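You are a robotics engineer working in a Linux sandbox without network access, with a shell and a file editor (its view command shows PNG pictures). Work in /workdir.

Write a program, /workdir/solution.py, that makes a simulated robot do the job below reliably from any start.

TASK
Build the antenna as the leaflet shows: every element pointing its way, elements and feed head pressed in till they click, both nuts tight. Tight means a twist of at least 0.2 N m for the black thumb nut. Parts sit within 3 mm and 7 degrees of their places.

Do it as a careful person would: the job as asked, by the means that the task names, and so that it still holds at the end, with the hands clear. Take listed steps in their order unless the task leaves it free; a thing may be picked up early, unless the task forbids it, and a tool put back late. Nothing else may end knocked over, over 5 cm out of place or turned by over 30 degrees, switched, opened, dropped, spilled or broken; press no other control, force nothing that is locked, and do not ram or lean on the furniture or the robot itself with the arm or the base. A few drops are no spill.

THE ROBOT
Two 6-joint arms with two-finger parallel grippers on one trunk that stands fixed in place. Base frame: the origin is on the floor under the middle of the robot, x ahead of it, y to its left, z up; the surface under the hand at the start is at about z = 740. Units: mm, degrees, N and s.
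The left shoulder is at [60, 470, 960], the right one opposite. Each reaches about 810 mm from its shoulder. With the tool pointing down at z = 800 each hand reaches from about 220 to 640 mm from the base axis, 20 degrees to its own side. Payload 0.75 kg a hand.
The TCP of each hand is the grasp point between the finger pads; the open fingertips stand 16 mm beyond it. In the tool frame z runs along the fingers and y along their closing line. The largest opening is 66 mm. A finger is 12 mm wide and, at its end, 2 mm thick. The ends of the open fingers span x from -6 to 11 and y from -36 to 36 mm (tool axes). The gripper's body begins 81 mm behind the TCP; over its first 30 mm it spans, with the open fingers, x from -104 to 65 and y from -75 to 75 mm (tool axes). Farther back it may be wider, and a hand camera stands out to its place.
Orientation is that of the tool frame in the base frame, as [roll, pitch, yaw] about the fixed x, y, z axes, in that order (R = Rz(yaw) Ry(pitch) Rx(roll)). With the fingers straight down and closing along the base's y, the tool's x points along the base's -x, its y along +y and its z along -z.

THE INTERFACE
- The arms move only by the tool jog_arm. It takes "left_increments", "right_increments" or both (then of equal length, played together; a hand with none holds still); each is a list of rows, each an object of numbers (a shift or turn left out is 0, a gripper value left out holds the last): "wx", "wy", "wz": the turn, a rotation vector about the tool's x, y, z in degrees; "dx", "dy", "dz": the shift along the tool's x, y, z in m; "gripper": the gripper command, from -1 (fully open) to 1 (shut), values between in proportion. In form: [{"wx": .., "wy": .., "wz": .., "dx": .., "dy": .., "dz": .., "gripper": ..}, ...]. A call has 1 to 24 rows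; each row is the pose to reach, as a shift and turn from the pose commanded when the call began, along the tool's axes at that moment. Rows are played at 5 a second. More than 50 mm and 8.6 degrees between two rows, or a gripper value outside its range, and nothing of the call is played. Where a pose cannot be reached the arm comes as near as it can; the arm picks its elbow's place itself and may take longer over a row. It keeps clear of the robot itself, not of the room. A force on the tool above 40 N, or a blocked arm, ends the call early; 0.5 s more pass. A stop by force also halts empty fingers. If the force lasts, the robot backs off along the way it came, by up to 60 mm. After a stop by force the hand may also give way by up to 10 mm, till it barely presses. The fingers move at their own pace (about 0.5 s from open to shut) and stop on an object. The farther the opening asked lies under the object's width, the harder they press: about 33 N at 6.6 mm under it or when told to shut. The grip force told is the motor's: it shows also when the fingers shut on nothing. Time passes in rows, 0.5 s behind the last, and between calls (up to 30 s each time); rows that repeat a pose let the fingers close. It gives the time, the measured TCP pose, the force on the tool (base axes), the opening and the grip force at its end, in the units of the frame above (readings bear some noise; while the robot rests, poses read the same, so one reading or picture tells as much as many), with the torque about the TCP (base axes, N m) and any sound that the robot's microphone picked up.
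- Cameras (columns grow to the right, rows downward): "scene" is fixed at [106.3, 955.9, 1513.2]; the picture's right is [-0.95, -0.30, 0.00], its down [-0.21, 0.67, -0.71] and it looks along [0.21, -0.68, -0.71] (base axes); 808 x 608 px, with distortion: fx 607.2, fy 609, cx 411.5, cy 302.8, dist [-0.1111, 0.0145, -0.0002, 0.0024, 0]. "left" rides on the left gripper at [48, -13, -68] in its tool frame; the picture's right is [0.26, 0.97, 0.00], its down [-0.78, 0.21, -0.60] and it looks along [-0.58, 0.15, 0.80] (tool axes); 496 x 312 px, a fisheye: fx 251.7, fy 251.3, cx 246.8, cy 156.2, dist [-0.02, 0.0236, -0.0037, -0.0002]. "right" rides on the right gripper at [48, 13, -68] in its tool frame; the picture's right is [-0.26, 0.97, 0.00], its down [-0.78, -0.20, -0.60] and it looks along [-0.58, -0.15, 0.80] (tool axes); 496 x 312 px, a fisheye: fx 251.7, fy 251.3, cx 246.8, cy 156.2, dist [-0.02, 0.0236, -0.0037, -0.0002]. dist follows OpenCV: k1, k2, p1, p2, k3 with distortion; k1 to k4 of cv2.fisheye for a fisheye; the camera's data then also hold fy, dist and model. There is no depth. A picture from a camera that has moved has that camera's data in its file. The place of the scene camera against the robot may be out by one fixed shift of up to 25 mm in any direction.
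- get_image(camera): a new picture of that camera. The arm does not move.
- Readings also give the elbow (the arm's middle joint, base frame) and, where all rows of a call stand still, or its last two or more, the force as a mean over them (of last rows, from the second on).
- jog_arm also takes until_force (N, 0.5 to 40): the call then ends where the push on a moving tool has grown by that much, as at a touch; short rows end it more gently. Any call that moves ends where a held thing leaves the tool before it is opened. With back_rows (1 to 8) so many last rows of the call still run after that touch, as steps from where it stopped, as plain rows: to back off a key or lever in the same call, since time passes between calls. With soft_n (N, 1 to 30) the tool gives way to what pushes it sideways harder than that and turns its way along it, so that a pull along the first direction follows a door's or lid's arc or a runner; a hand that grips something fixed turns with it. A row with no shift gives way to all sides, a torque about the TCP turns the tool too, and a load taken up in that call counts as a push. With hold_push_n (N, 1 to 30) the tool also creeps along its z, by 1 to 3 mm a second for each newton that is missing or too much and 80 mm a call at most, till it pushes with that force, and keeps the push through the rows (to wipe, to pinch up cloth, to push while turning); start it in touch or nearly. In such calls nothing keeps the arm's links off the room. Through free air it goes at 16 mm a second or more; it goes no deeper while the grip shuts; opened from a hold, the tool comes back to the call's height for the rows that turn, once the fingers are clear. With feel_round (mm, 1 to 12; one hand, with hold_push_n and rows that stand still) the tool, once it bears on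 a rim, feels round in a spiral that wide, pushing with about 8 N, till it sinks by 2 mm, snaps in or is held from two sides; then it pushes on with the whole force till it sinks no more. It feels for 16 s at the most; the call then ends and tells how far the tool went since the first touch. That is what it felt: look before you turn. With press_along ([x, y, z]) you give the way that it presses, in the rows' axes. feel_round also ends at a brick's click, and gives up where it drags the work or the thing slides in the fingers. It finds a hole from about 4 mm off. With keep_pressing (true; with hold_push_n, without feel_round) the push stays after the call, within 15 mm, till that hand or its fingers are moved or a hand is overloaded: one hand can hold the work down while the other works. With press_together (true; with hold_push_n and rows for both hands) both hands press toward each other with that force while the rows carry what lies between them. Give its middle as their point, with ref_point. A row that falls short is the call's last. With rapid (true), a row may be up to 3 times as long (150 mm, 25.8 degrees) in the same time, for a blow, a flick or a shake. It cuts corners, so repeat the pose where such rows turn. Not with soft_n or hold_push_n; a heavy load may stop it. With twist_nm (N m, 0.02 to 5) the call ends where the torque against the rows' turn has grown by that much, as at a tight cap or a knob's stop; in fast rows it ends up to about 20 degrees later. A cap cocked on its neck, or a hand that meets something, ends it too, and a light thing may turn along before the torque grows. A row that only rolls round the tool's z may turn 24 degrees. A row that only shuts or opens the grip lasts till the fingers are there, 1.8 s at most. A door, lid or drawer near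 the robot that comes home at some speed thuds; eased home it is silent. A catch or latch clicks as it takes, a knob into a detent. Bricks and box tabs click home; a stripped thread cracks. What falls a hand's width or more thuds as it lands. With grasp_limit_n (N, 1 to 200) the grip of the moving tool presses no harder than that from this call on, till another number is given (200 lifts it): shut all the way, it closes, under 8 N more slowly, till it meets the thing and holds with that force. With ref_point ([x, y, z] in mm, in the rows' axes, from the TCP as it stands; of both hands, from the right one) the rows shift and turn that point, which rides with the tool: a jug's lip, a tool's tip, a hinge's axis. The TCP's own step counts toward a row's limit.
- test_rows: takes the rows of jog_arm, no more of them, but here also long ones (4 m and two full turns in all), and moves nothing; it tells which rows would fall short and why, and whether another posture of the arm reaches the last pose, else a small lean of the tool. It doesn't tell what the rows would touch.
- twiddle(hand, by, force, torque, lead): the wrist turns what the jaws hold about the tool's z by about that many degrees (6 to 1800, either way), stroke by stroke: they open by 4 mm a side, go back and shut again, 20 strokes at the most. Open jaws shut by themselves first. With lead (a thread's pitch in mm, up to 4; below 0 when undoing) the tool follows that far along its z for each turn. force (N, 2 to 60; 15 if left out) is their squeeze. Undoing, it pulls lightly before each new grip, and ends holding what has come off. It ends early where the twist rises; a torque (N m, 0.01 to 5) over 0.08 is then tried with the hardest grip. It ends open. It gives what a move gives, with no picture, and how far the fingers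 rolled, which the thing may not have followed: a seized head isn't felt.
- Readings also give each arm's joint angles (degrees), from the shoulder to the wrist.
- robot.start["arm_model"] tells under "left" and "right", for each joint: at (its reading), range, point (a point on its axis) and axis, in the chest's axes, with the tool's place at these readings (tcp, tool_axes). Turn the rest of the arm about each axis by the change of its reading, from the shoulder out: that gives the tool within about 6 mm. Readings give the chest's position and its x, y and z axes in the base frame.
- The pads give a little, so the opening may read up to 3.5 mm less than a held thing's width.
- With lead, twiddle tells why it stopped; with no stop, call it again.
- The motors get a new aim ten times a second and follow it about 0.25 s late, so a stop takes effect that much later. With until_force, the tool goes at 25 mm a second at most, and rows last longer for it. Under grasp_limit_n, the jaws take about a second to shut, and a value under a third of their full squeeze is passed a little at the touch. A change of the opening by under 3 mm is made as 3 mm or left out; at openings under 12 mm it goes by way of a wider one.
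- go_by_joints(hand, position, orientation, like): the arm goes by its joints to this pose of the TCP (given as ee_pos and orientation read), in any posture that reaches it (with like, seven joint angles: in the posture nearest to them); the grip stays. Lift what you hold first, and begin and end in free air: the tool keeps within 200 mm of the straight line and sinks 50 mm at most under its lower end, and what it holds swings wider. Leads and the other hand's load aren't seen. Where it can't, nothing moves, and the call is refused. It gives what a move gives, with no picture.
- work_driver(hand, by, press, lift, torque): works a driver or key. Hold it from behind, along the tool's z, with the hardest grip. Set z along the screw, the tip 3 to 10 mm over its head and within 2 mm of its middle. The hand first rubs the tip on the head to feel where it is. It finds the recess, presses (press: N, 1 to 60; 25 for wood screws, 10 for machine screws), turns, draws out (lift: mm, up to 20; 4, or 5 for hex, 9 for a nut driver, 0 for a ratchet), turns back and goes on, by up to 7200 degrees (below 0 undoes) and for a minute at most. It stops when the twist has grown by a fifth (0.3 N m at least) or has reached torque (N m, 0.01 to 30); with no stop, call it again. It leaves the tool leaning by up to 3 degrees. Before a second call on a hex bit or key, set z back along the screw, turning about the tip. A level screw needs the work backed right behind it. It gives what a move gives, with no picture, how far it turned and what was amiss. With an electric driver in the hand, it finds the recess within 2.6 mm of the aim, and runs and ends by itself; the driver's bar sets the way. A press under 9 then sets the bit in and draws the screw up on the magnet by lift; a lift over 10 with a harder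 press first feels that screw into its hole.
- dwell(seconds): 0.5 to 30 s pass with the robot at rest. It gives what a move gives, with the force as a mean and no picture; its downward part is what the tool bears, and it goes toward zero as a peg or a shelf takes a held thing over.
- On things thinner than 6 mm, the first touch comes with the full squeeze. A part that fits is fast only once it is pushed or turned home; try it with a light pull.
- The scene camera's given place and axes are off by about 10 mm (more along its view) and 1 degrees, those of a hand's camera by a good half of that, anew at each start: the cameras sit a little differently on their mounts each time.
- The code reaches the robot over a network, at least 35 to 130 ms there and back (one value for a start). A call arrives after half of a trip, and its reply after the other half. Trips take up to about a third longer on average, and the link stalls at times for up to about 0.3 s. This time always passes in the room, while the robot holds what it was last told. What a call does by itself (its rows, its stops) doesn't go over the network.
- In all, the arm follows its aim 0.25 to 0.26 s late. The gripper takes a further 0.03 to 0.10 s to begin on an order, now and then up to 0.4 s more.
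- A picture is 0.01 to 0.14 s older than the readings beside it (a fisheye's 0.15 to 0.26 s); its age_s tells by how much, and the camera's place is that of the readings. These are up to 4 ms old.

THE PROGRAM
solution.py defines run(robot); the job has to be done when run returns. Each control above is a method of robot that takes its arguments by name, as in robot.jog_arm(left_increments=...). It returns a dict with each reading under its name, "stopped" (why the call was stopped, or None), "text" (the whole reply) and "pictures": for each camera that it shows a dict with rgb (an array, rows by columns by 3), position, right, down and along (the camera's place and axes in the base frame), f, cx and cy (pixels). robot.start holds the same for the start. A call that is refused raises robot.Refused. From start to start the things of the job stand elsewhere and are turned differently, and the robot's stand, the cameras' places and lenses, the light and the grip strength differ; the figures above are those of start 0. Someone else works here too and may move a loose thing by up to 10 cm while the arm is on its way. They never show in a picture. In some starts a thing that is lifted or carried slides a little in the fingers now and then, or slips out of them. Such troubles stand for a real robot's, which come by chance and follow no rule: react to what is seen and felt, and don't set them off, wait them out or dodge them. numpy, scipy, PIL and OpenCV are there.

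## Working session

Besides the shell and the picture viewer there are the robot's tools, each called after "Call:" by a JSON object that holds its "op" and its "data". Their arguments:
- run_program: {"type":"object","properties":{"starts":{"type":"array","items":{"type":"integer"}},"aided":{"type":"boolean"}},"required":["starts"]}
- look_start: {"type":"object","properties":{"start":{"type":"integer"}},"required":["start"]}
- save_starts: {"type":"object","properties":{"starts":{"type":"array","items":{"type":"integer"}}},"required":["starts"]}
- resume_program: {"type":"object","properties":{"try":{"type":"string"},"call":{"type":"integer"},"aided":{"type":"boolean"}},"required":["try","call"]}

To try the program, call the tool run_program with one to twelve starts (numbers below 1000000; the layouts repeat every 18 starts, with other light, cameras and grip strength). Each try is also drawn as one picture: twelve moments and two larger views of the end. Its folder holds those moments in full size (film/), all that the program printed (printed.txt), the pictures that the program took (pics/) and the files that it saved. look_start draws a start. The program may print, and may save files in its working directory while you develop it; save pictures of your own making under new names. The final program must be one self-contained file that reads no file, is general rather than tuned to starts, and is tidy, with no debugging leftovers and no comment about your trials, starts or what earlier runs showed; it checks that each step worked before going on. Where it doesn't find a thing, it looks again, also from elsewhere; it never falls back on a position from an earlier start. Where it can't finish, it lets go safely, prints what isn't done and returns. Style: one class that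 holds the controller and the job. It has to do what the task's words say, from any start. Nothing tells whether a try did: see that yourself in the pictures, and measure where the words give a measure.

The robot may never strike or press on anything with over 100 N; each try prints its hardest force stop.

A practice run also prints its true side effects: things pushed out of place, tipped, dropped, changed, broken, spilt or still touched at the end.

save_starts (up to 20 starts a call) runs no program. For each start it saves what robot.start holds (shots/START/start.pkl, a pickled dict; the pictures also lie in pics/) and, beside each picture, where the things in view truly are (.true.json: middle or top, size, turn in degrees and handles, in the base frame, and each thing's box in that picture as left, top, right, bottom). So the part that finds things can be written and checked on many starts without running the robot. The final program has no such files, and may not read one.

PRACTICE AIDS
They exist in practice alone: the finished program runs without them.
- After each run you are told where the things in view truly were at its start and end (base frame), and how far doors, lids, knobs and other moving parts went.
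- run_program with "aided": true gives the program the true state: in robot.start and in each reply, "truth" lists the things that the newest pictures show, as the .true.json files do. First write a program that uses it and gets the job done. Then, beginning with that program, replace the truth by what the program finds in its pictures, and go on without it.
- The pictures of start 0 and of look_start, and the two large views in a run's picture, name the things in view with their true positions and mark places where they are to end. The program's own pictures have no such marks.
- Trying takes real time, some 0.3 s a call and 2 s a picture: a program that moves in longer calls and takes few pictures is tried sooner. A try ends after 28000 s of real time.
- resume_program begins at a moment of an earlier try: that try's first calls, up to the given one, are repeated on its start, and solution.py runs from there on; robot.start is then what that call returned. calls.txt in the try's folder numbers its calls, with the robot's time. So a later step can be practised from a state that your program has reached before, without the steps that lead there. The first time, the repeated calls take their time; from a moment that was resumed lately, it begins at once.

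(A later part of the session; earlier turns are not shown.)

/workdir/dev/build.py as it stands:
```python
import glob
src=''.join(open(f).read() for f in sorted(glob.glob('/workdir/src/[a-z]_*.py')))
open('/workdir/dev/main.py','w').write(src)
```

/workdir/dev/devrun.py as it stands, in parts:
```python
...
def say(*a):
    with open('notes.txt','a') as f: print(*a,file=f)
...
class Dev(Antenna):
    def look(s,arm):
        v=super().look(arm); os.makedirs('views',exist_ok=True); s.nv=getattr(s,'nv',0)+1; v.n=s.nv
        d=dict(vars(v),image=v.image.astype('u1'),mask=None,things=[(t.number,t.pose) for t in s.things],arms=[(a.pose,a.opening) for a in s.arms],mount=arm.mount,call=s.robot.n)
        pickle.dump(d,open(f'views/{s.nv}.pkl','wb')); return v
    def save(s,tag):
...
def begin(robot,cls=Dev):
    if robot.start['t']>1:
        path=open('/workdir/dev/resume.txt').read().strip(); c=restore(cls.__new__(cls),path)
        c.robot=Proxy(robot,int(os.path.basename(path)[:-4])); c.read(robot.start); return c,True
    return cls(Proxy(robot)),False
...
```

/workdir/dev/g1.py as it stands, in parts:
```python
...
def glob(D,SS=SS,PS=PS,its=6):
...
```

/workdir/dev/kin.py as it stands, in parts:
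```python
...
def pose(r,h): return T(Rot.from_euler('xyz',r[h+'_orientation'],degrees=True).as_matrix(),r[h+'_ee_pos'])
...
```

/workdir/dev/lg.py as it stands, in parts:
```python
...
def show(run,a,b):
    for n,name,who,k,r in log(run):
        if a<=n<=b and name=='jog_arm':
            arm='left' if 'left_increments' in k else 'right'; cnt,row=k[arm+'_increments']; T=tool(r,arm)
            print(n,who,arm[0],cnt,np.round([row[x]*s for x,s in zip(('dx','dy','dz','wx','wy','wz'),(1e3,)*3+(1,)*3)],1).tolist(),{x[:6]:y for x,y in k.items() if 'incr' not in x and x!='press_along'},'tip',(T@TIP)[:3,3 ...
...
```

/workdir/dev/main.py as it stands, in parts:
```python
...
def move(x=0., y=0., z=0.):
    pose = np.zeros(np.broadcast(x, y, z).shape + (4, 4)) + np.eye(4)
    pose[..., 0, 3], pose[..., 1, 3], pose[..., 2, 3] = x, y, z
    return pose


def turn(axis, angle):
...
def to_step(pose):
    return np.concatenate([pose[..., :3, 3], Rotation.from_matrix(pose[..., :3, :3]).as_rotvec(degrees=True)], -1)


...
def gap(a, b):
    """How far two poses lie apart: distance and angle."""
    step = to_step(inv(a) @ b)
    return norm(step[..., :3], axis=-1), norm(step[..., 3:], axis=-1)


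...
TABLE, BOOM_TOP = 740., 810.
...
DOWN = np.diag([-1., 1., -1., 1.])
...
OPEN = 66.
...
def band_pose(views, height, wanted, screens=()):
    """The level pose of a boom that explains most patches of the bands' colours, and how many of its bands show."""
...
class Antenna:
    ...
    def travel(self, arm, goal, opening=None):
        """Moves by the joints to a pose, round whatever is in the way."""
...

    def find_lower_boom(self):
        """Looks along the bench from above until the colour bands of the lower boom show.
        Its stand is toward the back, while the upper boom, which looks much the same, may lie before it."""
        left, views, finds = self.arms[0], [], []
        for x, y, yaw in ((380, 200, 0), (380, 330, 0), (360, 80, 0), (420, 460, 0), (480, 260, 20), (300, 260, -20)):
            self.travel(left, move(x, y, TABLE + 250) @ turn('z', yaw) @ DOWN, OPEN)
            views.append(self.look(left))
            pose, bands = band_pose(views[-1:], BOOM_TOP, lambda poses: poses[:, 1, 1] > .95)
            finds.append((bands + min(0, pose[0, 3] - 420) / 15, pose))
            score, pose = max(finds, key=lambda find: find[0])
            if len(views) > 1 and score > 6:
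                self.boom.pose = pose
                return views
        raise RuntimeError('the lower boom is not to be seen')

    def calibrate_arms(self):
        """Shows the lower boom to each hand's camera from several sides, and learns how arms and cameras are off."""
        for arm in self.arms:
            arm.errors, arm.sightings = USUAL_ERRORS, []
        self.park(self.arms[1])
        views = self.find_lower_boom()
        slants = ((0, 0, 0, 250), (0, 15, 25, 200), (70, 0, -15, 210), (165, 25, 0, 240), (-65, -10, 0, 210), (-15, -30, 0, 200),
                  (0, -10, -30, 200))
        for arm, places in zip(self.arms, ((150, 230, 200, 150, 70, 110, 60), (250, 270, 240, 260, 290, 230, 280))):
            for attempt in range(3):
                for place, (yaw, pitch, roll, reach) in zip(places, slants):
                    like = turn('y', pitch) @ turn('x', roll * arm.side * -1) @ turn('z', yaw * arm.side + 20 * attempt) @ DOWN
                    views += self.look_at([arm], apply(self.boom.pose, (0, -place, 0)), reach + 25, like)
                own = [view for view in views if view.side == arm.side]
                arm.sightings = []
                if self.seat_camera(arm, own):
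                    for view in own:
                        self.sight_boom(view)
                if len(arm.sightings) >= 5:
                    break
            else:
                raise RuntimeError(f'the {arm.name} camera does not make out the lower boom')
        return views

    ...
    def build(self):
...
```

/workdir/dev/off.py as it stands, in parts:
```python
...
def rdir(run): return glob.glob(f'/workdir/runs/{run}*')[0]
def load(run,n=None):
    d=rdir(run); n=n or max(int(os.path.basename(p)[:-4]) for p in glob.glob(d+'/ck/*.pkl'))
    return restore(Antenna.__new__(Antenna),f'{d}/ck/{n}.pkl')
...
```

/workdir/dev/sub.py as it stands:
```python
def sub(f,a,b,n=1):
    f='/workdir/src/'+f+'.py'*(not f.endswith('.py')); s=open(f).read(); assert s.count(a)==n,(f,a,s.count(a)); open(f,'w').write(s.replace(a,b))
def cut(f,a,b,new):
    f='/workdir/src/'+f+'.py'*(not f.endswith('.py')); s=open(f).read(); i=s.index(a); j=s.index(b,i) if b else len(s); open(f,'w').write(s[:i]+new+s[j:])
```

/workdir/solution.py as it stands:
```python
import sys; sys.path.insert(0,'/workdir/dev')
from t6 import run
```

Call:
{"op": "run_program", "data": {"starts": [80,98]}}

```text
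start 80: the program ran to its end; ended at 197 s after 103 calls; force stops 0; side effects: none; picture: runs/038_start80/film.png
truly, at the start (base frame, mm): upper boom middle [300.0, 120.0, 758.0], turned -90.0 degrees; red antenna element middle [431.0, 576.0, 747.0], turned -6.0 degrees; red antenna element middle [586.0, -125.0, 760.0], turned -90.0 degrees; orange antenna element middle [382.0, 127.0, 747.0], turned -88.0 degrees; orange antenna element middle [381.0, -311.0, 747.0], turned -95.0 degrees; yellow antenna element middle [385.0, 245.0, 747.0], turned -124.0 degrees; yellow antenna element middle [521.0, -310.0, 747.0], turned -46.0 degrees; green antenna element middle [570.0, 626.0, 747.0], turned 48.0 degrees; green antenna element middle [609.0, 144.0, 747.0], turned 46.0 degrees; blue antenna element middle [407.0, 436.0, 747.0], turned 57.0 degrees; blue antenna element middle [551.0, 19.0, 752.0], turned 44.0 degrees; purple antenna element middle [608.0, 250.0, 748.0], turned 133.0 degrees; purple antenna element middle [657.0, -263.0, 748.0], turned 52.0 degrees; brass spacer middle [344.0, 342.0, 750.0], turned -19.0 degrees; white spacer middle [446.0, 75.0, 750.0], turned 130.0 degrees; black thumb nut middle [638.0, -72.0, 748.0], turned -29.0 degrees
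truly, at the end (base frame, mm): upper boom middle [300.0, 120.0, 758.0], turned -90.0 degrees; red antenna element middle [431.0, 576.0, 747.0], turned -6.0 degrees; red antenna element middle [586.0, -125.0, 760.0], turned -90.0 degrees; orange antenna element middle [382.0, 127.0, 747.0], turned -88.0 degrees; orange antenna element middle [381.0, -311.0, 747.0], turned -95.0 degrees; yellow antenna element middle [385.0, 245.0, 747.0], turned -124.0 degrees; yellow antenna element middle [521.0, -310.0, 747.0], turned -46.0 degrees; green antenna element middle [570.0, 626.0, 747.0], turned 48.0 degrees; green antenna element middle [609.0, 144.0, 747.0], turned 46.0 degrees; blue antenna element middle [407.0, 436.0, 747.0], turned 57.0 degrees; blue antenna element middle [551.0, 19.0, 752.0], turned 44.0 degrees; purple antenna element middle [608.0, 250.0, 748.0], turned 133.0 degrees; purple antenna element middle [657.0, -263.0, 748.0], turned 52.0 degrees; brass spacer middle [344.0, 342.0, 750.0], turned -19.0 degrees; white spacer middle [446.0, 75.0, 750.0], turned 130.0 degrees; black thumb nut middle [638.0, -72.0, 748.0], turned -29.0 degrees

start 98: the program ran to its end; ended at 59 s after 38 calls; force stops 0; side effects: none; picture: runs/038_start98/film.png
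truly, at the start (base frame, mm): upper boom middle [300.0, 120.0, 758.0], turned -90.0 degrees; red antenna element middle [431.0, 576.0, 747.0], turned -6.0 degrees; red antenna element middle [586.0, -125.0, 760.0], turned -90.0 degrees; orange antenna element middle [382.0, 127.0, 747.0], turned -88.0 degrees; orange antenna element middle [381.0, -311.0, 747.0], turned -95.0 degrees; yellow antenna element middle [385.0, 245.0, 747.0], turned -124.0 degrees; yellow antenna element middle [521.0, -310.0, 747.0], turned -46.0 degrees; green antenna element middle [570.0, 626.0, 747.0], turned 48.0 degrees; green antenna element middle [609.0, 144.0, 747.0], turned 46.0 degrees; blue antenna element middle [407.0, 436.0, 747.0], turned 57.0 degrees; blue antenna element middle [551.0, 19.0, 752.0], turned 44.0 degrees; purple antenna element middle [608.0, 250.0, 748.0], turned 133.0 degrees; purple antenna element middle [657.0, -263.0, 748.0], turned 52.0 degrees; brass spacer middle [344.0, 342.0, 750.0], turned -19.0 degrees; white spacer middle [446.0, 75.0, 750.0], turned 130.0 degrees; black thumb nut middle [638.0, -72.0, 748.0], turned -29.0 degrees
truly, at the end (base frame, mm): upper boom middle [300.0, 120.0, 758.0], turned -90.0 degrees; red antenna element middle [431.0, 576.0, 747.0], turned -6.0 degrees; red antenna element middle [586.0, -125.0, 760.0], turned -90.0 degrees; orange antenna element middle [382.0, 127.0, 747.0], turned -88.0 degrees; orange antenna element middle [381.0, -311.0, 747.0], turned -95.0 degrees; yellow antenna element middle [385.0, 245.0, 747.0], turned -124.0 degrees; yellow antenna element middle [521.0, -310.0, 747.0], turned -46.0 degrees; green antenna element middle [570.0, 626.0, 747.0], turned 48.0 degrees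; green antenna element middle [609.0, 144.0, 747.0], turned 46.0 degrees; blue antenna element middle [407.0, 436.0, 747.0], turned 57.0 degrees; blue antenna element middle [551.0, 19.0, 752.0], turned 44.0 degrees; purple antenna element middle [608.0, 250.0, 748.0], turned 133.0 degrees; purple antenna element middle [657.0, -263.0, 748.0], turned 52.0 degrees; brass spacer middle [344.0, 342.0, 750.0], turned -19.0 degrees; white spacer middle [446.0, 75.0, 750.0], turned 130.0 degrees; black thumb nut middle [638.0, -72.0, 748.0], turned -29.0 degrees
```

```bash
cd /workdir/runs; for r in 038_start80 038_start98; do echo == $r; cut -c1-220 $r/notes.txt | tail -30; done
```

```text
== 038_start80
[506.2, 312.0, 810.0, 0.0, 0.0, -0.3] [15, 8] ['rack', 'rack', 'holder', 'tray', 'tray', 'rest'] missing []
Traceback (most recent call last):
  File "/workdir/dev/t6.py", line 6, in run
    c.build()
    ~~~~~~~^^
  File "/workdir/dev/main.py", line 2249, in build
    if self.attempt(self.survey, tries=2):
       ~~~~~~~~~~~~^^^^^^^^^^^^^^^^^^^^^^
  File "/workdir/dev/main.py", line 2237, in attempt
    if self.manage(action, *arguments):
       ~~~~~~~~~~~^^^^^^^^^^^^^^^^^^^^
  File "/workdir/dev/devrun.py", line 149, in _manage
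    try: action(*a); return True
         ~~~~~~^^^^
  File "/workdir/dev/devrun.py", line 63, in g
    pre=report(s,None,*a,**k); r=f(s,*a,**k); report(s,(r,pre),*a,**k); return r
                                              ~~~~~~^^^^^^^^^^^^^^^^^^
  File "/workdir/dev/devrun.py", line 138, in r_survey
    if o: say(P6(s.boom.pose),[len(a.sightings) for a in s.arms],[t.kind for t in s.things[23:]],'missing',[nm(t) for t in s.missing()]); s.save('survey')
                                                                                                                                          ~~~~~~^^^^^^^^^^
  File "/workdir/dev/devrun.py", line 37, in save
    pickle.dump(st,open(f'ck/{s.robot.n}.pkl','wb'))
    ~~~~~~~~~~~^^^^^^^^^^^^^^^^^^^^^^^^^^^^^^^^^^^^^
AttributeError: Can't get local object 'run.<locals>.<lambda>'

== 038_start98
!! the lower boom is not to be seen
!! the lower boom is not to be seen
!! Not done: red element, orange element, yellow element, green element, blue element, purple element, brass spacer, white spacer, many upper boom, black nut, black nut, red element, orange element, yellow element, green
```

```bash
cd /workdir/dev; export OMP_NUM_THREADS=1 OPENBLAS_NUM_THREADS=1; python3 - <<'E'
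import pickle,numpy as np,cv2
im=[pickle.load(open(f'/workdir/runs/038_start98/views/{i}.pkl','rb'))['image'] for i in range(1,7)]
a=np.vstack([np.hstack(im[:3]),np.hstack(im[3:])]); cv2.imwrite('/workdir/v/a.png',a[...,::-1])
E
sed -n 1,238p ../src/f_find.py | grep -n "def " ; grep -n -A32 "^def make_view" ../src/d_see.py
```

```text
9:def make_view(picture):
17:def find_mount(view, width):
29:def finger_mask(view, mount, width):
40:def painted(view, paint, colours):
52:def blobs(view, paint, screens=()):
65:def at_height(eye, courses, height):
69:def band_pose(views, height, wanted, screens=()):
95:def plan_view(views, area, height, screens):
109:def outline_poses(plan, shape, yaws, count):
132:def meeting_points(views, paint, screens, wanted, highest):
160:def nearest_views(views, point, screens, count):
165:def paint_share(views, points, paint, screens):
176:def rod_poses(views, thing, hub, screens):
192:def slipped_poses(views, thing, pinch, screens, count=6):
206:def merit(result):
211:def clearly_best(expected, other):
216:def best_fit(views, shape, guesses, spread, screens, reach=4):
225:def find_part(views, thing, point, screens):
```

View /workdir/v/a.png

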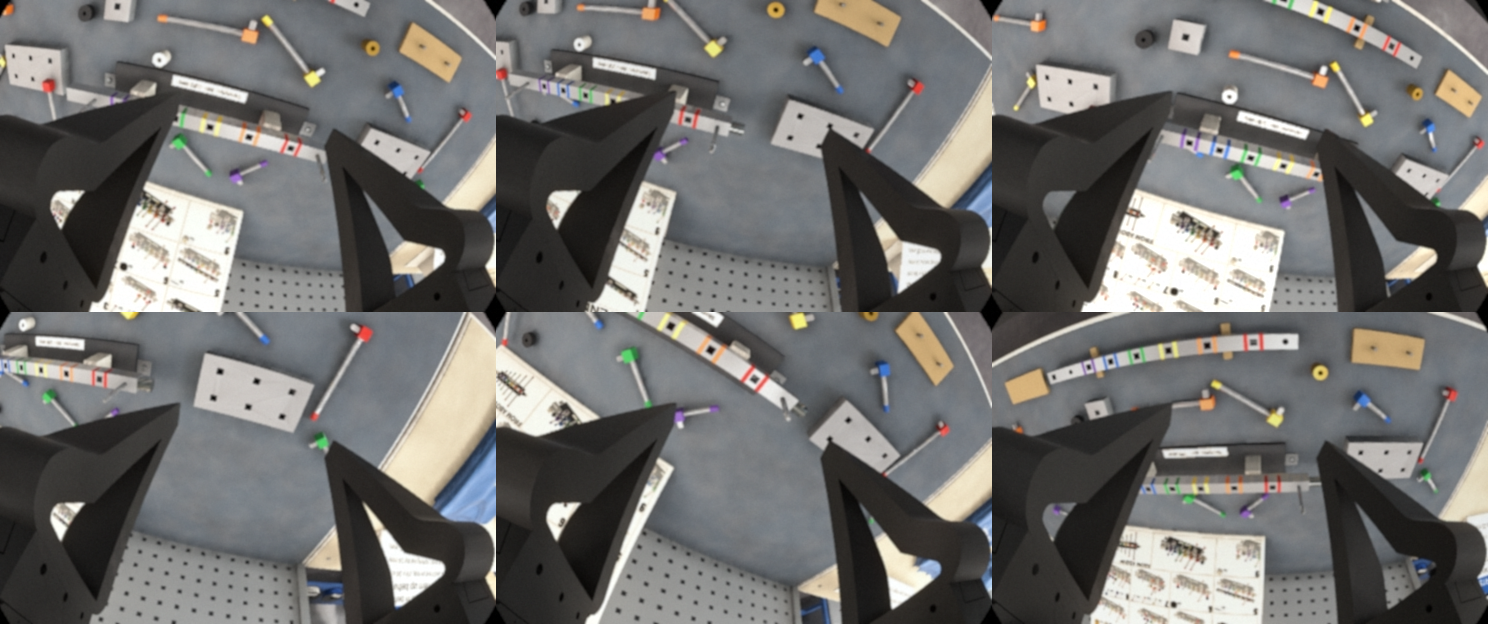

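```bash
cd /workdir/dev; export OMP_NUM_THREADS=1 OPENBLAS_NUM_THREADS=1; sed -n 1,94p ../src/f_find.py; grep -n -B1 -A22 "^PAINTS\|^def paint_of\|^HUES\|^def likeness" ../src/d_see.py ../src/b_shape.py ../src/c_models.py | head -80; cat off.py | head -40
```

```text
# ---------------------------------------------------------------- pictures: finding things

BRIGHTNESS = {'metal': 1.15, 'white': 1.4, 'bright white': 2.1}
TINTS = dict(red=(-14, 13, .3), orange=(14, 41, .3), brass=(32, 60, .33), wood=(26, 54, .17), yellow=(47, 86, .22),
             green=(100, 170, .27), blue=(199, 235, .42), purple=(241, 293, .27))     # hues from and to, least saturation


def make_view(picture):
    """gain makes the bench top's colour (1, 1, 1); mask holds the depth from which each pixel is hidden."""
    image = picture['rgb'].astype(np.float32)
    return Record(image=image, dist=np.array(picture['dist']), focal=np.array([picture['f'], picture['fy']]),
                  centre=np.array([picture['cx'], picture['cy']]), gain=1 / np.median(image[:70].reshape(-1, 3), 0),
                  mask=np.full(image.shape[:2], 1e9, np.float32))


def find_mount(view, width):
    """The camera's true seat in the grip frame, from a view of the open fingers posed at its nominal seat."""
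    fingers, camera, tries = finger_outline(width), view.pose, []
    for depth in range(-18, 19, 6):
        point = camera[:3, 2] * depth
        swing = slide(view, fingers, move(*point), 60, step=3)[1]
        start = move(*apply(camera @ swing @ inv(camera), point))
        tries.append(fit([view], fingers, np.eye(4), [6, 6, 6, .3, .3, .3], start=start, reaches=(8, 5, 3, 2)))
    best = max(tries, key=lambda result: result.score)
    return inv(best.pose) @ camera, best.score


def finger_mask(view, mount, width):
    """The depth at which each line of sight of a hand's camera meets that hand's fingers."""
    height, breadth = view.mask.shape
    pixels = np.stack(np.meshgrid(np.arange(0, breadth, 2), np.arange(0, height, 2)), -1).reshape(-1, 2) + .5
    fingers = make_shape([(finger_solid(side, width, depths), 'black') for side in (1, -1) for depths in ((0, 53), (53, 63, 80))],
                         spacing=50)
    depth = 1e3 * entry(fingers, mount[:3, 3], apply(mount, rays(view, pixels) * 1e3), .6)
    depth = cv2.erode(depth.reshape(height // 2, -1).astype(np.float32), np.ones((3, 3)))
    return cv2.resize(depth, (breadth, height), interpolation=cv2.INTER_NEAREST)


def painted(view, paint, colours):
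    """Which of these colours of a view may be the given paint."""
    grey = (colours * view.gain * [.88, 1, 1.14]).astype(np.float32)
    hue, saturation, value = np.moveaxis(cv2.cvtColor(grey.reshape(-1, 1, 3), cv2.COLOR_RGB2HSV).reshape(grey.shape), -1, 0)
    if paint in BRIGHTNESS:
        return (saturation < .2) & (value > BRIGHTNESS[paint])
    if paint == 'black':
        return value < .68
    low, high, least = TINTS[paint]
    return ((hue - low) % 360 < high - low) & (saturation > least) & (value > .45)


def blobs(view, paint, screens=()):
    """The lines of sight to the patches of a paint that lie beside the screens, and the angles (radians) that they span."""
    area = (painted(view, paint, view.image) & (view.mask > 1e3)).astype(np.uint8)
    rows, columns = np.nonzero(area)
    area[rows, columns] = in_sight(view, rays(view, np.c_[columns, rows]) * 900, screens)
    if paint not in HUES:
        area = cv2.morphologyEx(binary_fill_holes(area).astype(np.uint8), cv2.MORPH_OPEN,
                                cv2.getStructuringElement(cv2.MORPH_ELLIPSE, (7, 7)))
    _, _, stats, middles = cv2.connectedComponentsWithStats(area)
    keep = stats[1:, 4] > 4
    return rays(view, middles[1:][keep]) @ view.pose[:3, :3].T, np.sqrt(stats[1:, 4][keep]) / view.focal[0]


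def at_height(eye, courses, height):
    return eye + courses * (height - eye[..., 2:]) / np.minimum(courses[..., 2:], -1e-3)


def band_pose(views, height, wanted, screens=()):
    """The level pose of a boom that explains most patches of the bands' colours, and how many of its bands show."""
    points, colours = [np.zeros((0, 3))], []
    for view, (index, colour) in itertools.product(views, enumerate(COLOURS)):
        found = at_height(view.pose[:3, 3], blobs(view, colour, screens)[0], height - 3)
        found = found[abs(found[:, 0] - 450) < 350]
        points.append(found)
        colours += [index] * len(found)
    points, colours = np.vstack(points)[:, :2], np.array(colours, int)
    few = np.unique(np.c_[(points / 8).round(), colours], axis=0, return_index=True)[1]
    first, second = (index.ravel() for index in np.meshgrid(few, few))
    course, best = points[first] - points[second], (0., np.eye(4))
    for a, b in itertools.combinations(range(len(BANDS)), 2):
        span = BANDS[a, 1] - BANDS[b, 1]
        pairs = (colours[first] == a // 2) & (colours[second] == b // 2) & (abs(norm(course, axis=1) - span) < 6)
        poses = (move(*points[first[pairs]].T, height) @ turn('z', np.degrees(np.arctan2(*(course[pairs] * [-1, 1]).T)))
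                 @ move(*-BANDS[a]))
        poses = poses[wanted(poses)]
        if span > 80 and len(poses):
            bands = apply(poses, BANDS)[..., :2]
            scores = sum(np.exp(-(norm(bands[:, k, None] - points[colours == k // 2], axis=-1).min(1, initial=99) / 6) ** 2)
                         for k in range(len(BANDS)))
            best = max(best, (scores.max(), poses[scores.argmax()]), key=lambda pair: pair[0])
    return best[::-1]


../src/b_shape.py-4-COLOURS = ('red', 'orange', 'yellow', 'green', 'blue', 'purple')
../src/b_shape.py:5:HUES = dict(red=0, orange=27, brass=42, wood=38, yellow=53, green=135, blue=217, purple=268)
../src/b_shape.py-6-
../src/b_shape.py-7-
../src/b_shape.py-8-def contrast(paint):
../src/b_shape.py-9-    """The direction in RGB in which a paint stands out from its surroundings; zero for plain metal."""
../src/b_shape.py-10-    if paint in HUES:
../src/b_shape.py-11-        rgb = np.clip(abs((HUES[paint] / 60 + np.array([0, 4, 2])) % 6 - 3) - 1, 0, 1)
../src/b_shape.py-12-        return unit(rgb - rgb.mean())
../src/b_shape.py-13-    return np.full(3, {'white': 1, 'black': -1, 'metal': 0}[paint] / 3 ** .5)
../src/b_shape.py-14-
../src/b_shape.py-15-
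../src/b_shape.py-16-def box(x, y, z):
../src/b_shape.py-17-    return np.array(list(itertools.product(x, y, z)), float)
../src/b_shape.py-18-
../src/b_shape.py-19-
../src/b_shape.py-20-def bevelled(halves, bevel):
../src/b_shape.py-21-    return np.vstack([box(*np.outer(halves - bevel * (1 - axis), (-1, 1))) for axis in np.eye(3)])
../src/b_shape.py-22-
../src/b_shape.py-23-
../src/b_shape.py-24-def ring(radius, z, corners=16):
../src/b_shape.py-25-    angles = (np.arange(corners) + .5) * 2 * np.pi / corners
../src/b_shape.py-26-    return np.c_[radius * np.cos(angles), radius * np.sin(angles), np.full(corners, z)]
../src/b_shape.py-27-
from devrun import *
import glob
def rdir(run): return glob.glob(f'/workdir/runs/{run}*')[0]
def load(run,n=None):
    d=rdir(run); n=n or max(int(os.path.basename(p)[:-4]) for p in glob.glob(d+'/ck/*.pkl'))
    return restore(Antenna.__new__(Antenna),f'{d}/ck/{n}.pkl')
def mk(c,d,repose=False):
    v=Record(**d); v.image=v.image.astype('f4'); v.mask=np.full(v.image.shape[:2],1e9,'f4'); P=v.pose; c.pose_view(v)
    if not repose: v.pose=P
    return v
def view(c,run,n,repose=False): return mk(c,pickle.load(open(f'{rdir(run)}/views/{n}.pkl','rb')),repose)
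def sviews(c,run): return [mk(c,d) for d in pickle.load(open(rdir(run)+'/survey.pkl','rb'))]
def at(c,v):
    for n,P in v.things:
        if n<len(c.things): c.things[n].pose=P
def over(c,v,s=2,things=None):
    im=canvas(v,s)
    for t in things or c.things:
        if t.pose is not None and t.number: draw(im,v,t.shape,t.pose,c.screens(t),pitch=3)
    return im
```

```bash
cd /workdir/dev; export OMP_NUM_THREADS=1 OPENBLAS_NUM_THREADS=1; cat > ex14.py <<'E'
from off import *
def raw(run,n):
    d=pickle.load(open(f'{rdir(run)}/views/{n}.pkl','rb')); v=Record(**d); v.image=v.image.astype('f4'); v.mask=np.full(v.image.shape[:2],1e9,'f4'); return v
if __name__=='__main__':
  for d in sorted(glob.glob('/workdir/runs/03[5-8]_*')):
    run=os.path.basename(d); out=[]
    for n in range(1,7 if run.endswith('98') else 3):
        v=raw(run,n); pose,b=band_pose([v],BOOM_TOP,lambda P:P[:,1,1]>.95)
        out.append('%.1f %s'%(b,np.r_[pose[:2,3],to_step(pose)[5]].round().astype(int).tolist()))
    print(run,open(d+'/notes.txt').readline()[:14],*out,sep=' | ')
E
python3 ex14.py; grep -n "BANDS =" -A3 ../src/*.py
```

```text
035_start38 | [451.4, 361.7, | 6.6 [436, 366, 0] | 8.0 [439, 371, -2]
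035_start42 | [448.4, 366.3, | 10.1 [438, 359, 3] | 11.4 [447, 360, 3]
035_start43 | [447.1, 261.8, | 11.5 [469, 264, -2] | 9.3 [464, 272, -3]
035_start45 | [455.6, 465.0, | 8.7 [432, 460, 2] | 9.8 [436, 460, 2]
035_start46 | [507.7, 513.8, | 4.8 [514, 527, -3] | 7.1 [482, 522, 3]
035_start47 | [451.6, 260.1, | 9.6 [434, 260, 5] | 7.6 [446, 254, 5]
035_start48 | [459.9, 461.8, | 10.6 [428, 477, 3] | 11.1 [431, 472, 4]
035_start49 | !! the left ca | 8.0 [372, 524, -7] | 7.7 [536, 517, -9]
035_start50 | [446.7, 462.0, | 5.6 [477, 469, -3] | 7.8 [465, 469, -2]
035_start51 | [452.9, 262.4, | 9.1 [464, 278, 0] | 6.4 [459, 283, 0]
035_start52 | [499.8, 465.0, | 6.0 [505, 460, -1] | 5.5 [489, 460, 1]
035_start53 | [500.6, 512.1, | 5.6 [508, 513, -1] | 8.0 [504, 511, -1]
036_start54 | [450.4, 364.4, | 11.3 [468, 359, -3] | 11.6 [460, 361, -2]
036_start55 | [443.2, 468.3, | 7.8 [424, 441, 5] | 10.5 [440, 442, 6]
036_start56 | [451.4, 361.7, | 9.9 [453, 362, -2] | 11.3 [445, 360, -2]
036_start57 | [451.6, 366.6, | 9.4 [417, 353, 7] | 6.0 [435, 347, 8]
036_start58 | [440.0, 366.9, | 10.3 [458, 346, -1] | 6.7 [459, 348, -1]
036_start59 | [447.6, 364.2, | 10.5 [488, 355, -7] | 9.0 [471, 364, -7]
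036_start60 | [448.5, 366.3, | 9.7 [443, 359, 3] | 7.4 [455, 355, 3]
036_start61 | [446.6, 261.4, | 11.1 [460, 267, -2] | 9.5 [453, 273, -2]
036_start62 | [506.7, 312.0, | 8.4 [500, 322, -3] | 8.9 [490, 322, -1]
036_start63 | [455.4, 465.8, | 9.6 [426, 456, 2] | 11.1 [428, 451, 4]
036_start64 | [507.6, 513.0, | 2.9 [542, 516, -9] | 9.3 [492, 515, 0]
036_start65 | [452.0, 260.4, | 10.3 [438, 270, 3] | 6.7 [448, 263, 3]
037_start8 | == ck 56 cal t | 7.1 [497, 323, -2] | 6.9 [490, 319, -2]
038_start80 | [506.2, 312.0, | 5.2 [501, 324, -8] | 4.4 [461, 335, 5]
038_start98 | !! the lower b | 5.0 [499, 325, -7] | 4.3 [460, 335, 6] | 5.3 [485, 325, 2] | 0.0 [0, 0, 0] | 4.3 [501, 326, -7] | 4.9 [464, 330, 5]
../src/c_models.py:15:BANDS = np.array([(0, side * 9.5 - place, 0) for place in SOCKETS for side in (1, -1)])
../src/c_models.py-16-
../src/c_models.py-17-
../src/c_models.py-18-def boom_marks(sockets):
```

```bash
cd /workdir/dev; export OMP_NUM_THREADS=1 OPENBLAS_NUM_THREADS=1; cat > ed.py <<'E'
from sub import *
cut('i_look',"    def find_lower_boom(","    def calibrate_arms(",'''    def find_lower_boom(self):
        """Looks along the bench from above until the views agree on where the colour bands of the lower boom show.
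        Its stand is toward the back, while the upper boom, which looks much the same, may lie before it."""
        left, views, finds = self.arms[0], [], []
        for x, y, yaw in ((380, 200, 0), (450, 330, 0), (450, 180, 0), (380, 360, 0), (420, 80, 20), (420, 460, 0), (300, 260, -20)):
            self.travel(left, move(x, y, TABLE + 250) @ turn('z', yaw) @ DOWN, OPEN)
            views.append(self.look(left))
            pose, bands = band_pose(views[-1:], BOOM_TOP, lambda poses: poses[:, 1, 1] > .95)
            finds.append((max(0, bands + min(0, pose[0, 3] - 420) / 8), pose))
            support = [own / 10 + sum(score for score, other in finds if gap(pose, other)[0] < 70) for own, pose in finds]
            if len(views) > 2 and max(support) > 9:
                self.boom.pose = finds[np.argmax(support)][1]
                return views
        raise RuntimeError('the lower boom is not to be seen')

''')
E
python3 ed.py; python3 build.py
cat > t6.py <<'E'
from devrun import *
class Prep(Dev):
    def carry_out(s,step): s.save('prep') if step.number==0 else None
def run(robot):
    c,resumed=begin(robot,Prep)
    try: c.build()
    except Exception: say(traceback.format_exc())
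E
```

```text
(no output)
```

Call:
{"op": "run_program", "data": {"starts": [80,98]}}

```text
start 80: the program ran to its end; ended at 548 s after 241 calls; force stops 0; side effects: none; picture: runs/039_start80/film.png
truly, at the start (base frame, mm): upper boom middle [300.0, 120.0, 758.0], turned -90.0 degrees; red antenna element middle [431.0, 576.0, 747.0], turned -6.0 degrees; red antenna element middle [586.0, -125.0, 760.0], turned -90.0 degrees; orange antenna element middle [382.0, 127.0, 747.0], turned -88.0 degrees; orange antenna element middle [381.0, -311.0, 747.0], turned -95.0 degrees; yellow antenna element middle [385.0, 245.0, 747.0], turned -124.0 degrees; yellow antenna element middle [521.0, -310.0, 747.0], turned -46.0 degrees; green antenna element middle [570.0, 626.0, 747.0], turned 48.0 degrees; green antenna element middle [609.0, 144.0, 747.0], turned 46.0 degrees; blue antenna element middle [407.0, 436.0, 747.0], turned 57.0 degrees; blue antenna element middle [551.0, 19.0, 752.0], turned 44.0 degrees; purple antenna element middle [608.0, 250.0, 748.0], turned 133.0 degrees; purple antenna element middle [657.0, -263.0, 748.0], turned 52.0 degrees; brass spacer middle [344.0, 342.0, 750.0], turned -19.0 degrees; white spacer middle [446.0, 75.0, 750.0], turned 130.0 degrees; black thumb nut middle [638.0, -72.0, 748.0], turned -29.0 degrees
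truly, at the end (base frame, mm): upper boom middle [300.0, 120.0, 758.0], turned -90.0 degrees; red antenna element middle [431.0, 576.0, 747.0], turned -6.0 degrees; red antenna element middle [373.0, -134.0, 747.0], turned 22.0 degrees; orange antenna element middle [382.0, 127.0, 747.0], turned -88.0 degrees; orange antenna element middle [381.0, -311.0, 747.0], turned -95.0 degrees; yellow antenna element middle [423.0, 309.0, 747.0], turned 44.0 degrees; yellow antenna element middle [521.0, -310.0, 747.0], turned -46.0 degrees; green antenna element middle [570.0, 626.0, 747.0], turned 48.0 degrees; green antenna element middle [602.0, 408.0, 747.0], turned 44.0 degrees; blue antenna element middle [407.0, 436.0, 747.0], turned 57.0 degrees; blue antenna element middle [532.0, -47.0, 747.0], turned -91.0 degrees; purple antenna element middle [602.0, 218.0, 748.0], turned 135.0 degrees; purple antenna element middle [657.0, -263.0, 748.0], turned 52.0 degrees; brass spacer middle [344.0, 342.0, 750.0], turned -19.0 degrees; white spacer middle [420.0, 363.0, 750.0], turned -118.0 degrees; black thumb nut middle [638.0, -72.0, 748.0], turned -29.0 degrees

start 98: the program ran to its end; ended at 544 s after 246 calls; force stops 0; side effects: none; picture: runs/039_start98/film.png
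truly, at the start (base frame, mm): upper boom middle [300.0, 120.0, 758.0], turned -90.0 degrees; red antenna element middle [431.0, 576.0, 747.0], turned -6.0 degrees; red antenna element middle [586.0, -125.0, 760.0], turned -90.0 degrees; orange antenna element middle [382.0, 127.0, 747.0], turned -88.0 degrees; orange antenna element middle [381.0, -311.0, 747.0], turned -95.0 degrees; yellow antenna element middle [385.0, 245.0, 747.0], turned -124.0 degrees; yellow antenna element middle [521.0, -310.0, 747.0], turned -46.0 degrees; green antenna element middle [570.0, 626.0, 747.0], turned 48.0 degrees; green antenna element middle [609.0, 144.0, 747.0], turned 46.0 degrees; blue antenna element middle [407.0, 436.0, 747.0], turned 57.0 degrees; blue antenna element middle [551.0, 19.0, 752.0], turned 44.0 degrees; purple antenna element middle [608.0, 250.0, 748.0], turned 133.0 degrees; purple antenna element middle [657.0, -263.0, 748.0], turned 52.0 degrees; brass spacer middle [344.0, 342.0, 750.0], turned -19.0 degrees; white spacer middle [446.0, 75.0, 750.0], turned 130.0 degrees; black thumb nut middle [638.0, -72.0, 748.0], turned -29.0 degrees
truly, at the end (base frame, mm): upper boom middle [300.0, 120.0, 758.0], turned -90.0 degrees; red antenna element middle [431.0, 576.0, 747.0], turned -6.0 degrees; red antenna element middle [375.0, -135.0, 747.0], turned 22.0 degrees; orange antenna element middle [382.0, 127.0, 747.0], turned -88.0 degrees; orange antenna element middle [381.0, -311.0, 747.0], turned -95.0 degrees; yellow antenna element middle [423.0, 311.0, 747.0], turned 45.0 degrees; yellow antenna element middle [521.0, -310.0, 747.0], turned -46.0 degrees; green antenna element middle [570.0, 626.0, 747.0], turned 48.0 degrees; green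 antenna element middle [605.0, 410.0, 747.0], turned 46.0 degrees; blue antenna element middle [407.0, 436.0, 747.0], turned 57.0 degrees; blue antenna element middle [530.0, -56.0, 747.0], turned -89.0 degrees; purple antenna element middle [602.0, 217.0, 748.0], turned 136.0 degrees; purple antenna element middle [657.0, -263.0, 748.0], turned 52.0 degrees; white spacer middle [420.0, 362.0, 750.0], turned -119.0 degrees; black thumb nut middle [638.0, -72.0, 748.0], turned -29.0 degrees; black thumb nut middle [394.0, -56.0, 748.0], turned 46.0 degrees
```

```bash
cd /workdir/runs; for r in 039_start80 039_start98; do echo == $r; cut -c1-200 $r/notes.txt | tail -42; done
```

```text
== 039_start80
[506.3, 312.0, 810.0, 0.0, 0.0, -0.3] [15, 8] ['rack', 'rack', 'holder', 'tray', 'tray', 'rest'] missing []
== ck 103 survey t=197 real=164 cpu=37 view=31
  relocate yellow element6 [422.8, 280.0, 749.6, -90.0, 2.3, -124.1]
  v32 confirm True [0.1, -0.9, 0.2, 0.0, 0.3, 0.3] head 1.2 flat 0.89/130 free 0.90 last 0.89/130
  v33 confirm True [-0.1, 0.5, -0.0, 0.0, -0.0, -0.2] head 0.7 flat 0.89/262 free 0.89 last 0.90/132
  #113 grip left 6.5 moved [-0.5, -0.0, 0.1, -0.0, -0.2, -0.1]
  relocated True [392.5, 279.0, 749.3, -90.0, 2.4, 44.7]
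  relocate green element9 [583.3, 118.0, 749.6, -90.0, 3.4, 45.2]
  v34 confirm True [0.3, -0.8, 0.1, 0.0, 0.2, 0.5] head -0.0 flat 0.91/121 free 0.91 last 0.91/121
  v35 confirm True [-0.1, -0.2, -0.3, 0.0, 0.0, 0.0] head 0.2 flat 0.83/276 free 0.83 last 0.92/155
  #129 grip left 6.5 moved [0.7, 1.9, 0.6, -0.7, 0.0, -0.1]
  relocated True [579.0, 384.1, 749.4, -90.0, 2.8, 44.7]
  v36 confirm True [0.6, -0.3, 0.3, -0.0, -0.4, 0.2] head 11.7 flat 0.78/51 free 0.78 last 0.77/51
  v37 confirm True [-0.8, 0.0, -0.4, -0.0, -0.0, -0.0] head 11.4 flat 0.81/126 free 0.81 last 0.83/76
  #148 grip right 16.9 moved [-0.3, 0.2, 0.4, -0.0, -0.1, 0.1]
  push_along blue element11 red element3 [535.0, -6.7, 758.9, -90.0, 11.5, -74.6] [535.0, -6.7, 758.9, -90.0, 11.5, 60.4]
  v39 examine [-0.8, -0.0, -1.9, -0.1, 0.2, -0.2] firm False merits [42, 7, 27, 14, 38, 0] best 0.68/190 30
  relocate red element3 [498.5, -64.7, 933.4, 90.4, 69.8, 0.5]
  relocated True [405.3, -202.9, 760.0, 0.0, 0.0, 111.7]
  search blue element11 ...
  search blue element11 [544.1, -18.3, 749.4, -90.0, 1.0, -91.8]
  push_along blue element11  [535.0, -6.7, 758.9, -90.0, 11.5, -74.6] [544.1, -18.3, 749.4, -90.0, 1.0, -91.8]
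  relocate purple element12 [626.8, 224.1, 750.3, -90.0, 5.1, 132.7]
  v43 confirm True [-0.4, -0.1, -0.3, -0.0, -0.4, 0.5] head 0.2 flat 0.83/102 free 0.83 last 0.83/102
  v44 confirm True [0.1, 0.1, 0.1, 0.0, 0.2, -0.3] head 0.4 flat 0.83/226 free 0.83 last 0.83/124
   settle False 6 [ 0.5  1.6 -2.6] [0.0, -0.2, 0.0]
     trace [-19.  50.  69. -14.  44.  36.] [1.8, -0.5, 4.6] [2.4, -1.2, 4.3] [-0.5, -0.9, -3.1] [-0.3, -0.5, -3.4] [-0.5, 0.6, -3.1] [-0.4, 1.3, -2.8] [0.5, 1.6, -2.6]
     tracej [-0.25, -0.66, -0.14, 0.49, 0.24, -0.79] [-0.29, -0.61, -0.14, 0.4, -0.03, -0.67] [-0.27, 0.11, -0.13, 0.11, 0.09, -0.15] [-0.27, 0.16, -0.2, 0.3, 0.13, -0.57] [-0.15, 0.09, -0.17, 0.24, 0
  #203 grip left 6.5 moved [-0.4, 0.2, 0.4, 0.1, 0.2, 0.0]
  relocated True [623.7, 193.5, 749.5, -90.0, 4.1, 134.7]
  relocate white spacer15 [450.9, 72.9, 749.6, 0.0, -0.0, -0.4]
  v45 confirm True [0.2, 0.3, 0.5, -0.0, -0.0, -0.1] head 0.1 flat 0.91/36 free 0.93 last 0.91/36
  v46 confirm True [-0.2, -0.1, 0.3, 0.0, 0.0, -0.2] head 0.5 flat 0.90/76 free 0.91 last 0.95/40
  #230 grip left 18.1 moved [0.9, 0.5, -0.8, -0.0, 0.1, 0.0]
   settle False 4 [-0.3 -0.2  1.1] [-0.1, -0.2, 0.2]
     trace [-17.  28. 113.   0.  39.  66.] [-1.9, 0.0, 1.2] [-1.7, 0.0, 1.2] [-0.6, -0.1, 1.3] [-0.3, -0.2, 1.2] [-0.3, -0.2, 1.1]
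     tracej [-0.03, 0.03, -0.09, -0.03, 0.61, -0.12] [-0.04, 0.01, -0.06, 0.03, 0.5, -0.17] [-0.02, -0.01, -0.04, 0.06, 0.18, -0.37] [0.0, -0.01, -0.0, -0.01, 0.02, -0.19] [0.0, 0.0, 0.0, 0.0, 0.0, 0.
  relocated True [426.5, 362.4, 750.0, 0.0, 0.0, 111.7]
== ck 240 prep t=544 real=524 cpu=155 view=46
!! Not done: red element, orange element, yellow element, green element, blue element, purple element, brass spacer, white spacer, many upper boom, black nut, black nut, red element, orange element, y
== 039_start98
[506.7, 312.1, 810.0, 0.0, 0.0, -0.3] [16, 8] ['rack', 'rack', 'holder', 'tray', 'tray', 'rest'] missing []
== ck 103 survey t=194 real=164 cpu=38 view=31
  relocate yellow element6 [422.7, 280.0, 749.8, -90.0, 2.1, -124.0]
  v32 confirm True [-0.0, -0.2, 0.1, 0.0, 0.4, 0.6] head 0.6 flat 0.85/129 free 0.85 last 0.85/129
  v33 confirm True [-0.0, 0.1, -0.1, 0.0, -0.0, -0.2] head 0.6 flat 0.87/265 free 0.86 last 0.89/135
  #114 grip left 6.5 moved [-0.4, -0.3, 0.2, 0.1, -0.1, -0.3]
  relocated True [392.9, 279.2, 749.3, -90.0, 2.4, 44.7]
  relocate green element8 [583.5, 118.3, 749.9, -90.0, 3.7, 45.0]
  v34 confirm True [-0.2, -0.9, -0.1, 0.0, 0.2, 0.6] head -0.0 flat 0.91/120 free 0.91 last 0.91/120
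  v35 confirm True [0.1, 0.5, -0.3, 0.0, -0.2, -0.4] head -0.0 flat 0.90/273 free 0.91 last 0.92/154
  #136 grip left 6.5 moved [0.8, 1.3, -2.1, 0.0, 0.0, -0.1]
  relocated True [579.5, 384.2, 749.4, -90.0, 2.8, 44.7]
  v36 confirm True [0.8, -0.6, -0.5, -0.0, -0.4, 0.2] head 10.7 flat 0.74/49 free 0.75 last 0.74/49
  v37 confirm True [1.2, -0.1, -0.3, 0.0, -0.1, 0.0] head 10.3 flat 0.79/110 free 0.79 last 0.80/61
  #154 grip right 17.1 moved [-0.3, -0.1, 0.3, 0.1, -0.1, 0.1]
  push_along blue element10 red element3 [535.1, -6.4, 759.2, -90.0, 11.6, -74.8] [535.1, -6.4, 759.2, -90.0, 11.6, 60.2]
  v39 examine [-4.1, -0.0, -1.4, -0.0, 2.9, 0.0] firm False merits [-20, -37, -23, -36, 48, 16] best 0.72/187 30
  relocate red element3 [540.7, -113.9, 933.6, -149.6, 70.1, 80.5]
  relocated True [405.4, -202.7, 760.0, 0.0, 0.0, 111.7]
  search blue element10 ...
  search blue element10 [541.7, -26.3, 749.8, -90.0, 4.5, -88.6]
  push_along blue element10  [535.1, -6.4, 759.2, -90.0, 11.6, -74.8] [541.7, -26.3, 749.8, -90.0, 4.5, -88.6]
  relocate purple element13 [627.1, 224.3, 750.3, -90.0, 4.7, 132.6]
  v43 confirm True [-0.8, 0.3, -0.3, -0.0, -0.2, 0.6] head -0.1 flat 0.90/100 free 0.90 last 0.90/100
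  v44 confirm True [0.2, -0.4, -0.1, -0.0, 0.0, -0.1] head 0.4 flat 0.86/223 free 0.86 last 0.84/123
  #205 grip left 6.5 moved [-1.5, 1.3, 0.1, -0.3, -0.4, 0.0]
  relocated True [624.1, 193.5, 749.5, -90.0, 4.1, 134.7]
  relocate white spacer15 [451.2, 73.2, 749.9, -0.0, 0.0, 0.4]
  v45 confirm True [0.2, -0.2, 0.3, -0.0, -0.0, 0.0] head 0.1 flat 0.88/36 free 0.90 last 0.88/36
  v46 confirm True [-0.1, 0.0, 0.2, 0.0, -0.0, 0.6] head 0.4 flat 0.88/73 free 0.89 last 0.92/40
   settle True 10 [-0.8 -0.2 -0.4] [-0.1, 0.2, -0.2]
     trace [-46.  55.  59.  -0.  66. 149.] [-0.6, 1.3, 0.1] [-1.2, 1.2, -2.7] [0.4, -0.5, -2.4] [0.4, -0.6, -2.2] [0.6, -0.8, 2.6] [0.1, -1.0, 2.9] [0.7, 0.7, 1.5] [0.6, 0.8, 1.3] [-1.5, 0.5, -2.1] [-
     tracej [0.06, -0.16, 0.23, 0.17, 0.04, -0.31] [0.04, 0.16, 0.15, 0.08, -0.04, 0.12] [0.04, 0.17, 0.08, 0.08, -0.56, 0.2] [0.03, 0.17, 0.04, 0.08, -0.53, 0.19] [0.06, -0.48, 0.36, 0.0, -0.46, 0.25
  #239 grip left 18.3 moved [0.4, 0.1, -0.5, -0.0, 0.1, -0.0]
  relocated True [426.9, 362.6, 750.0, 0.0, 0.0, 111.7]
== ck 245 prep t=540 real=522 cpu=159 view=46
!! Not done: red element, orange element, yellow element, green element, blue element, purple element, brass spacer, white spacer, many upper boom, black nut, black nut, red element, orange element, y
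```

```bash
cd /workdir; printf "import sys; sys.path.insert(0,'/workdir/dev')\nfrom t4 import run\n" > solution.py; cat dev/stop.txt; df -h /workdir | tail -1
```

```text
18
/dev/vda        252G  8.4G   73G  11% /
```

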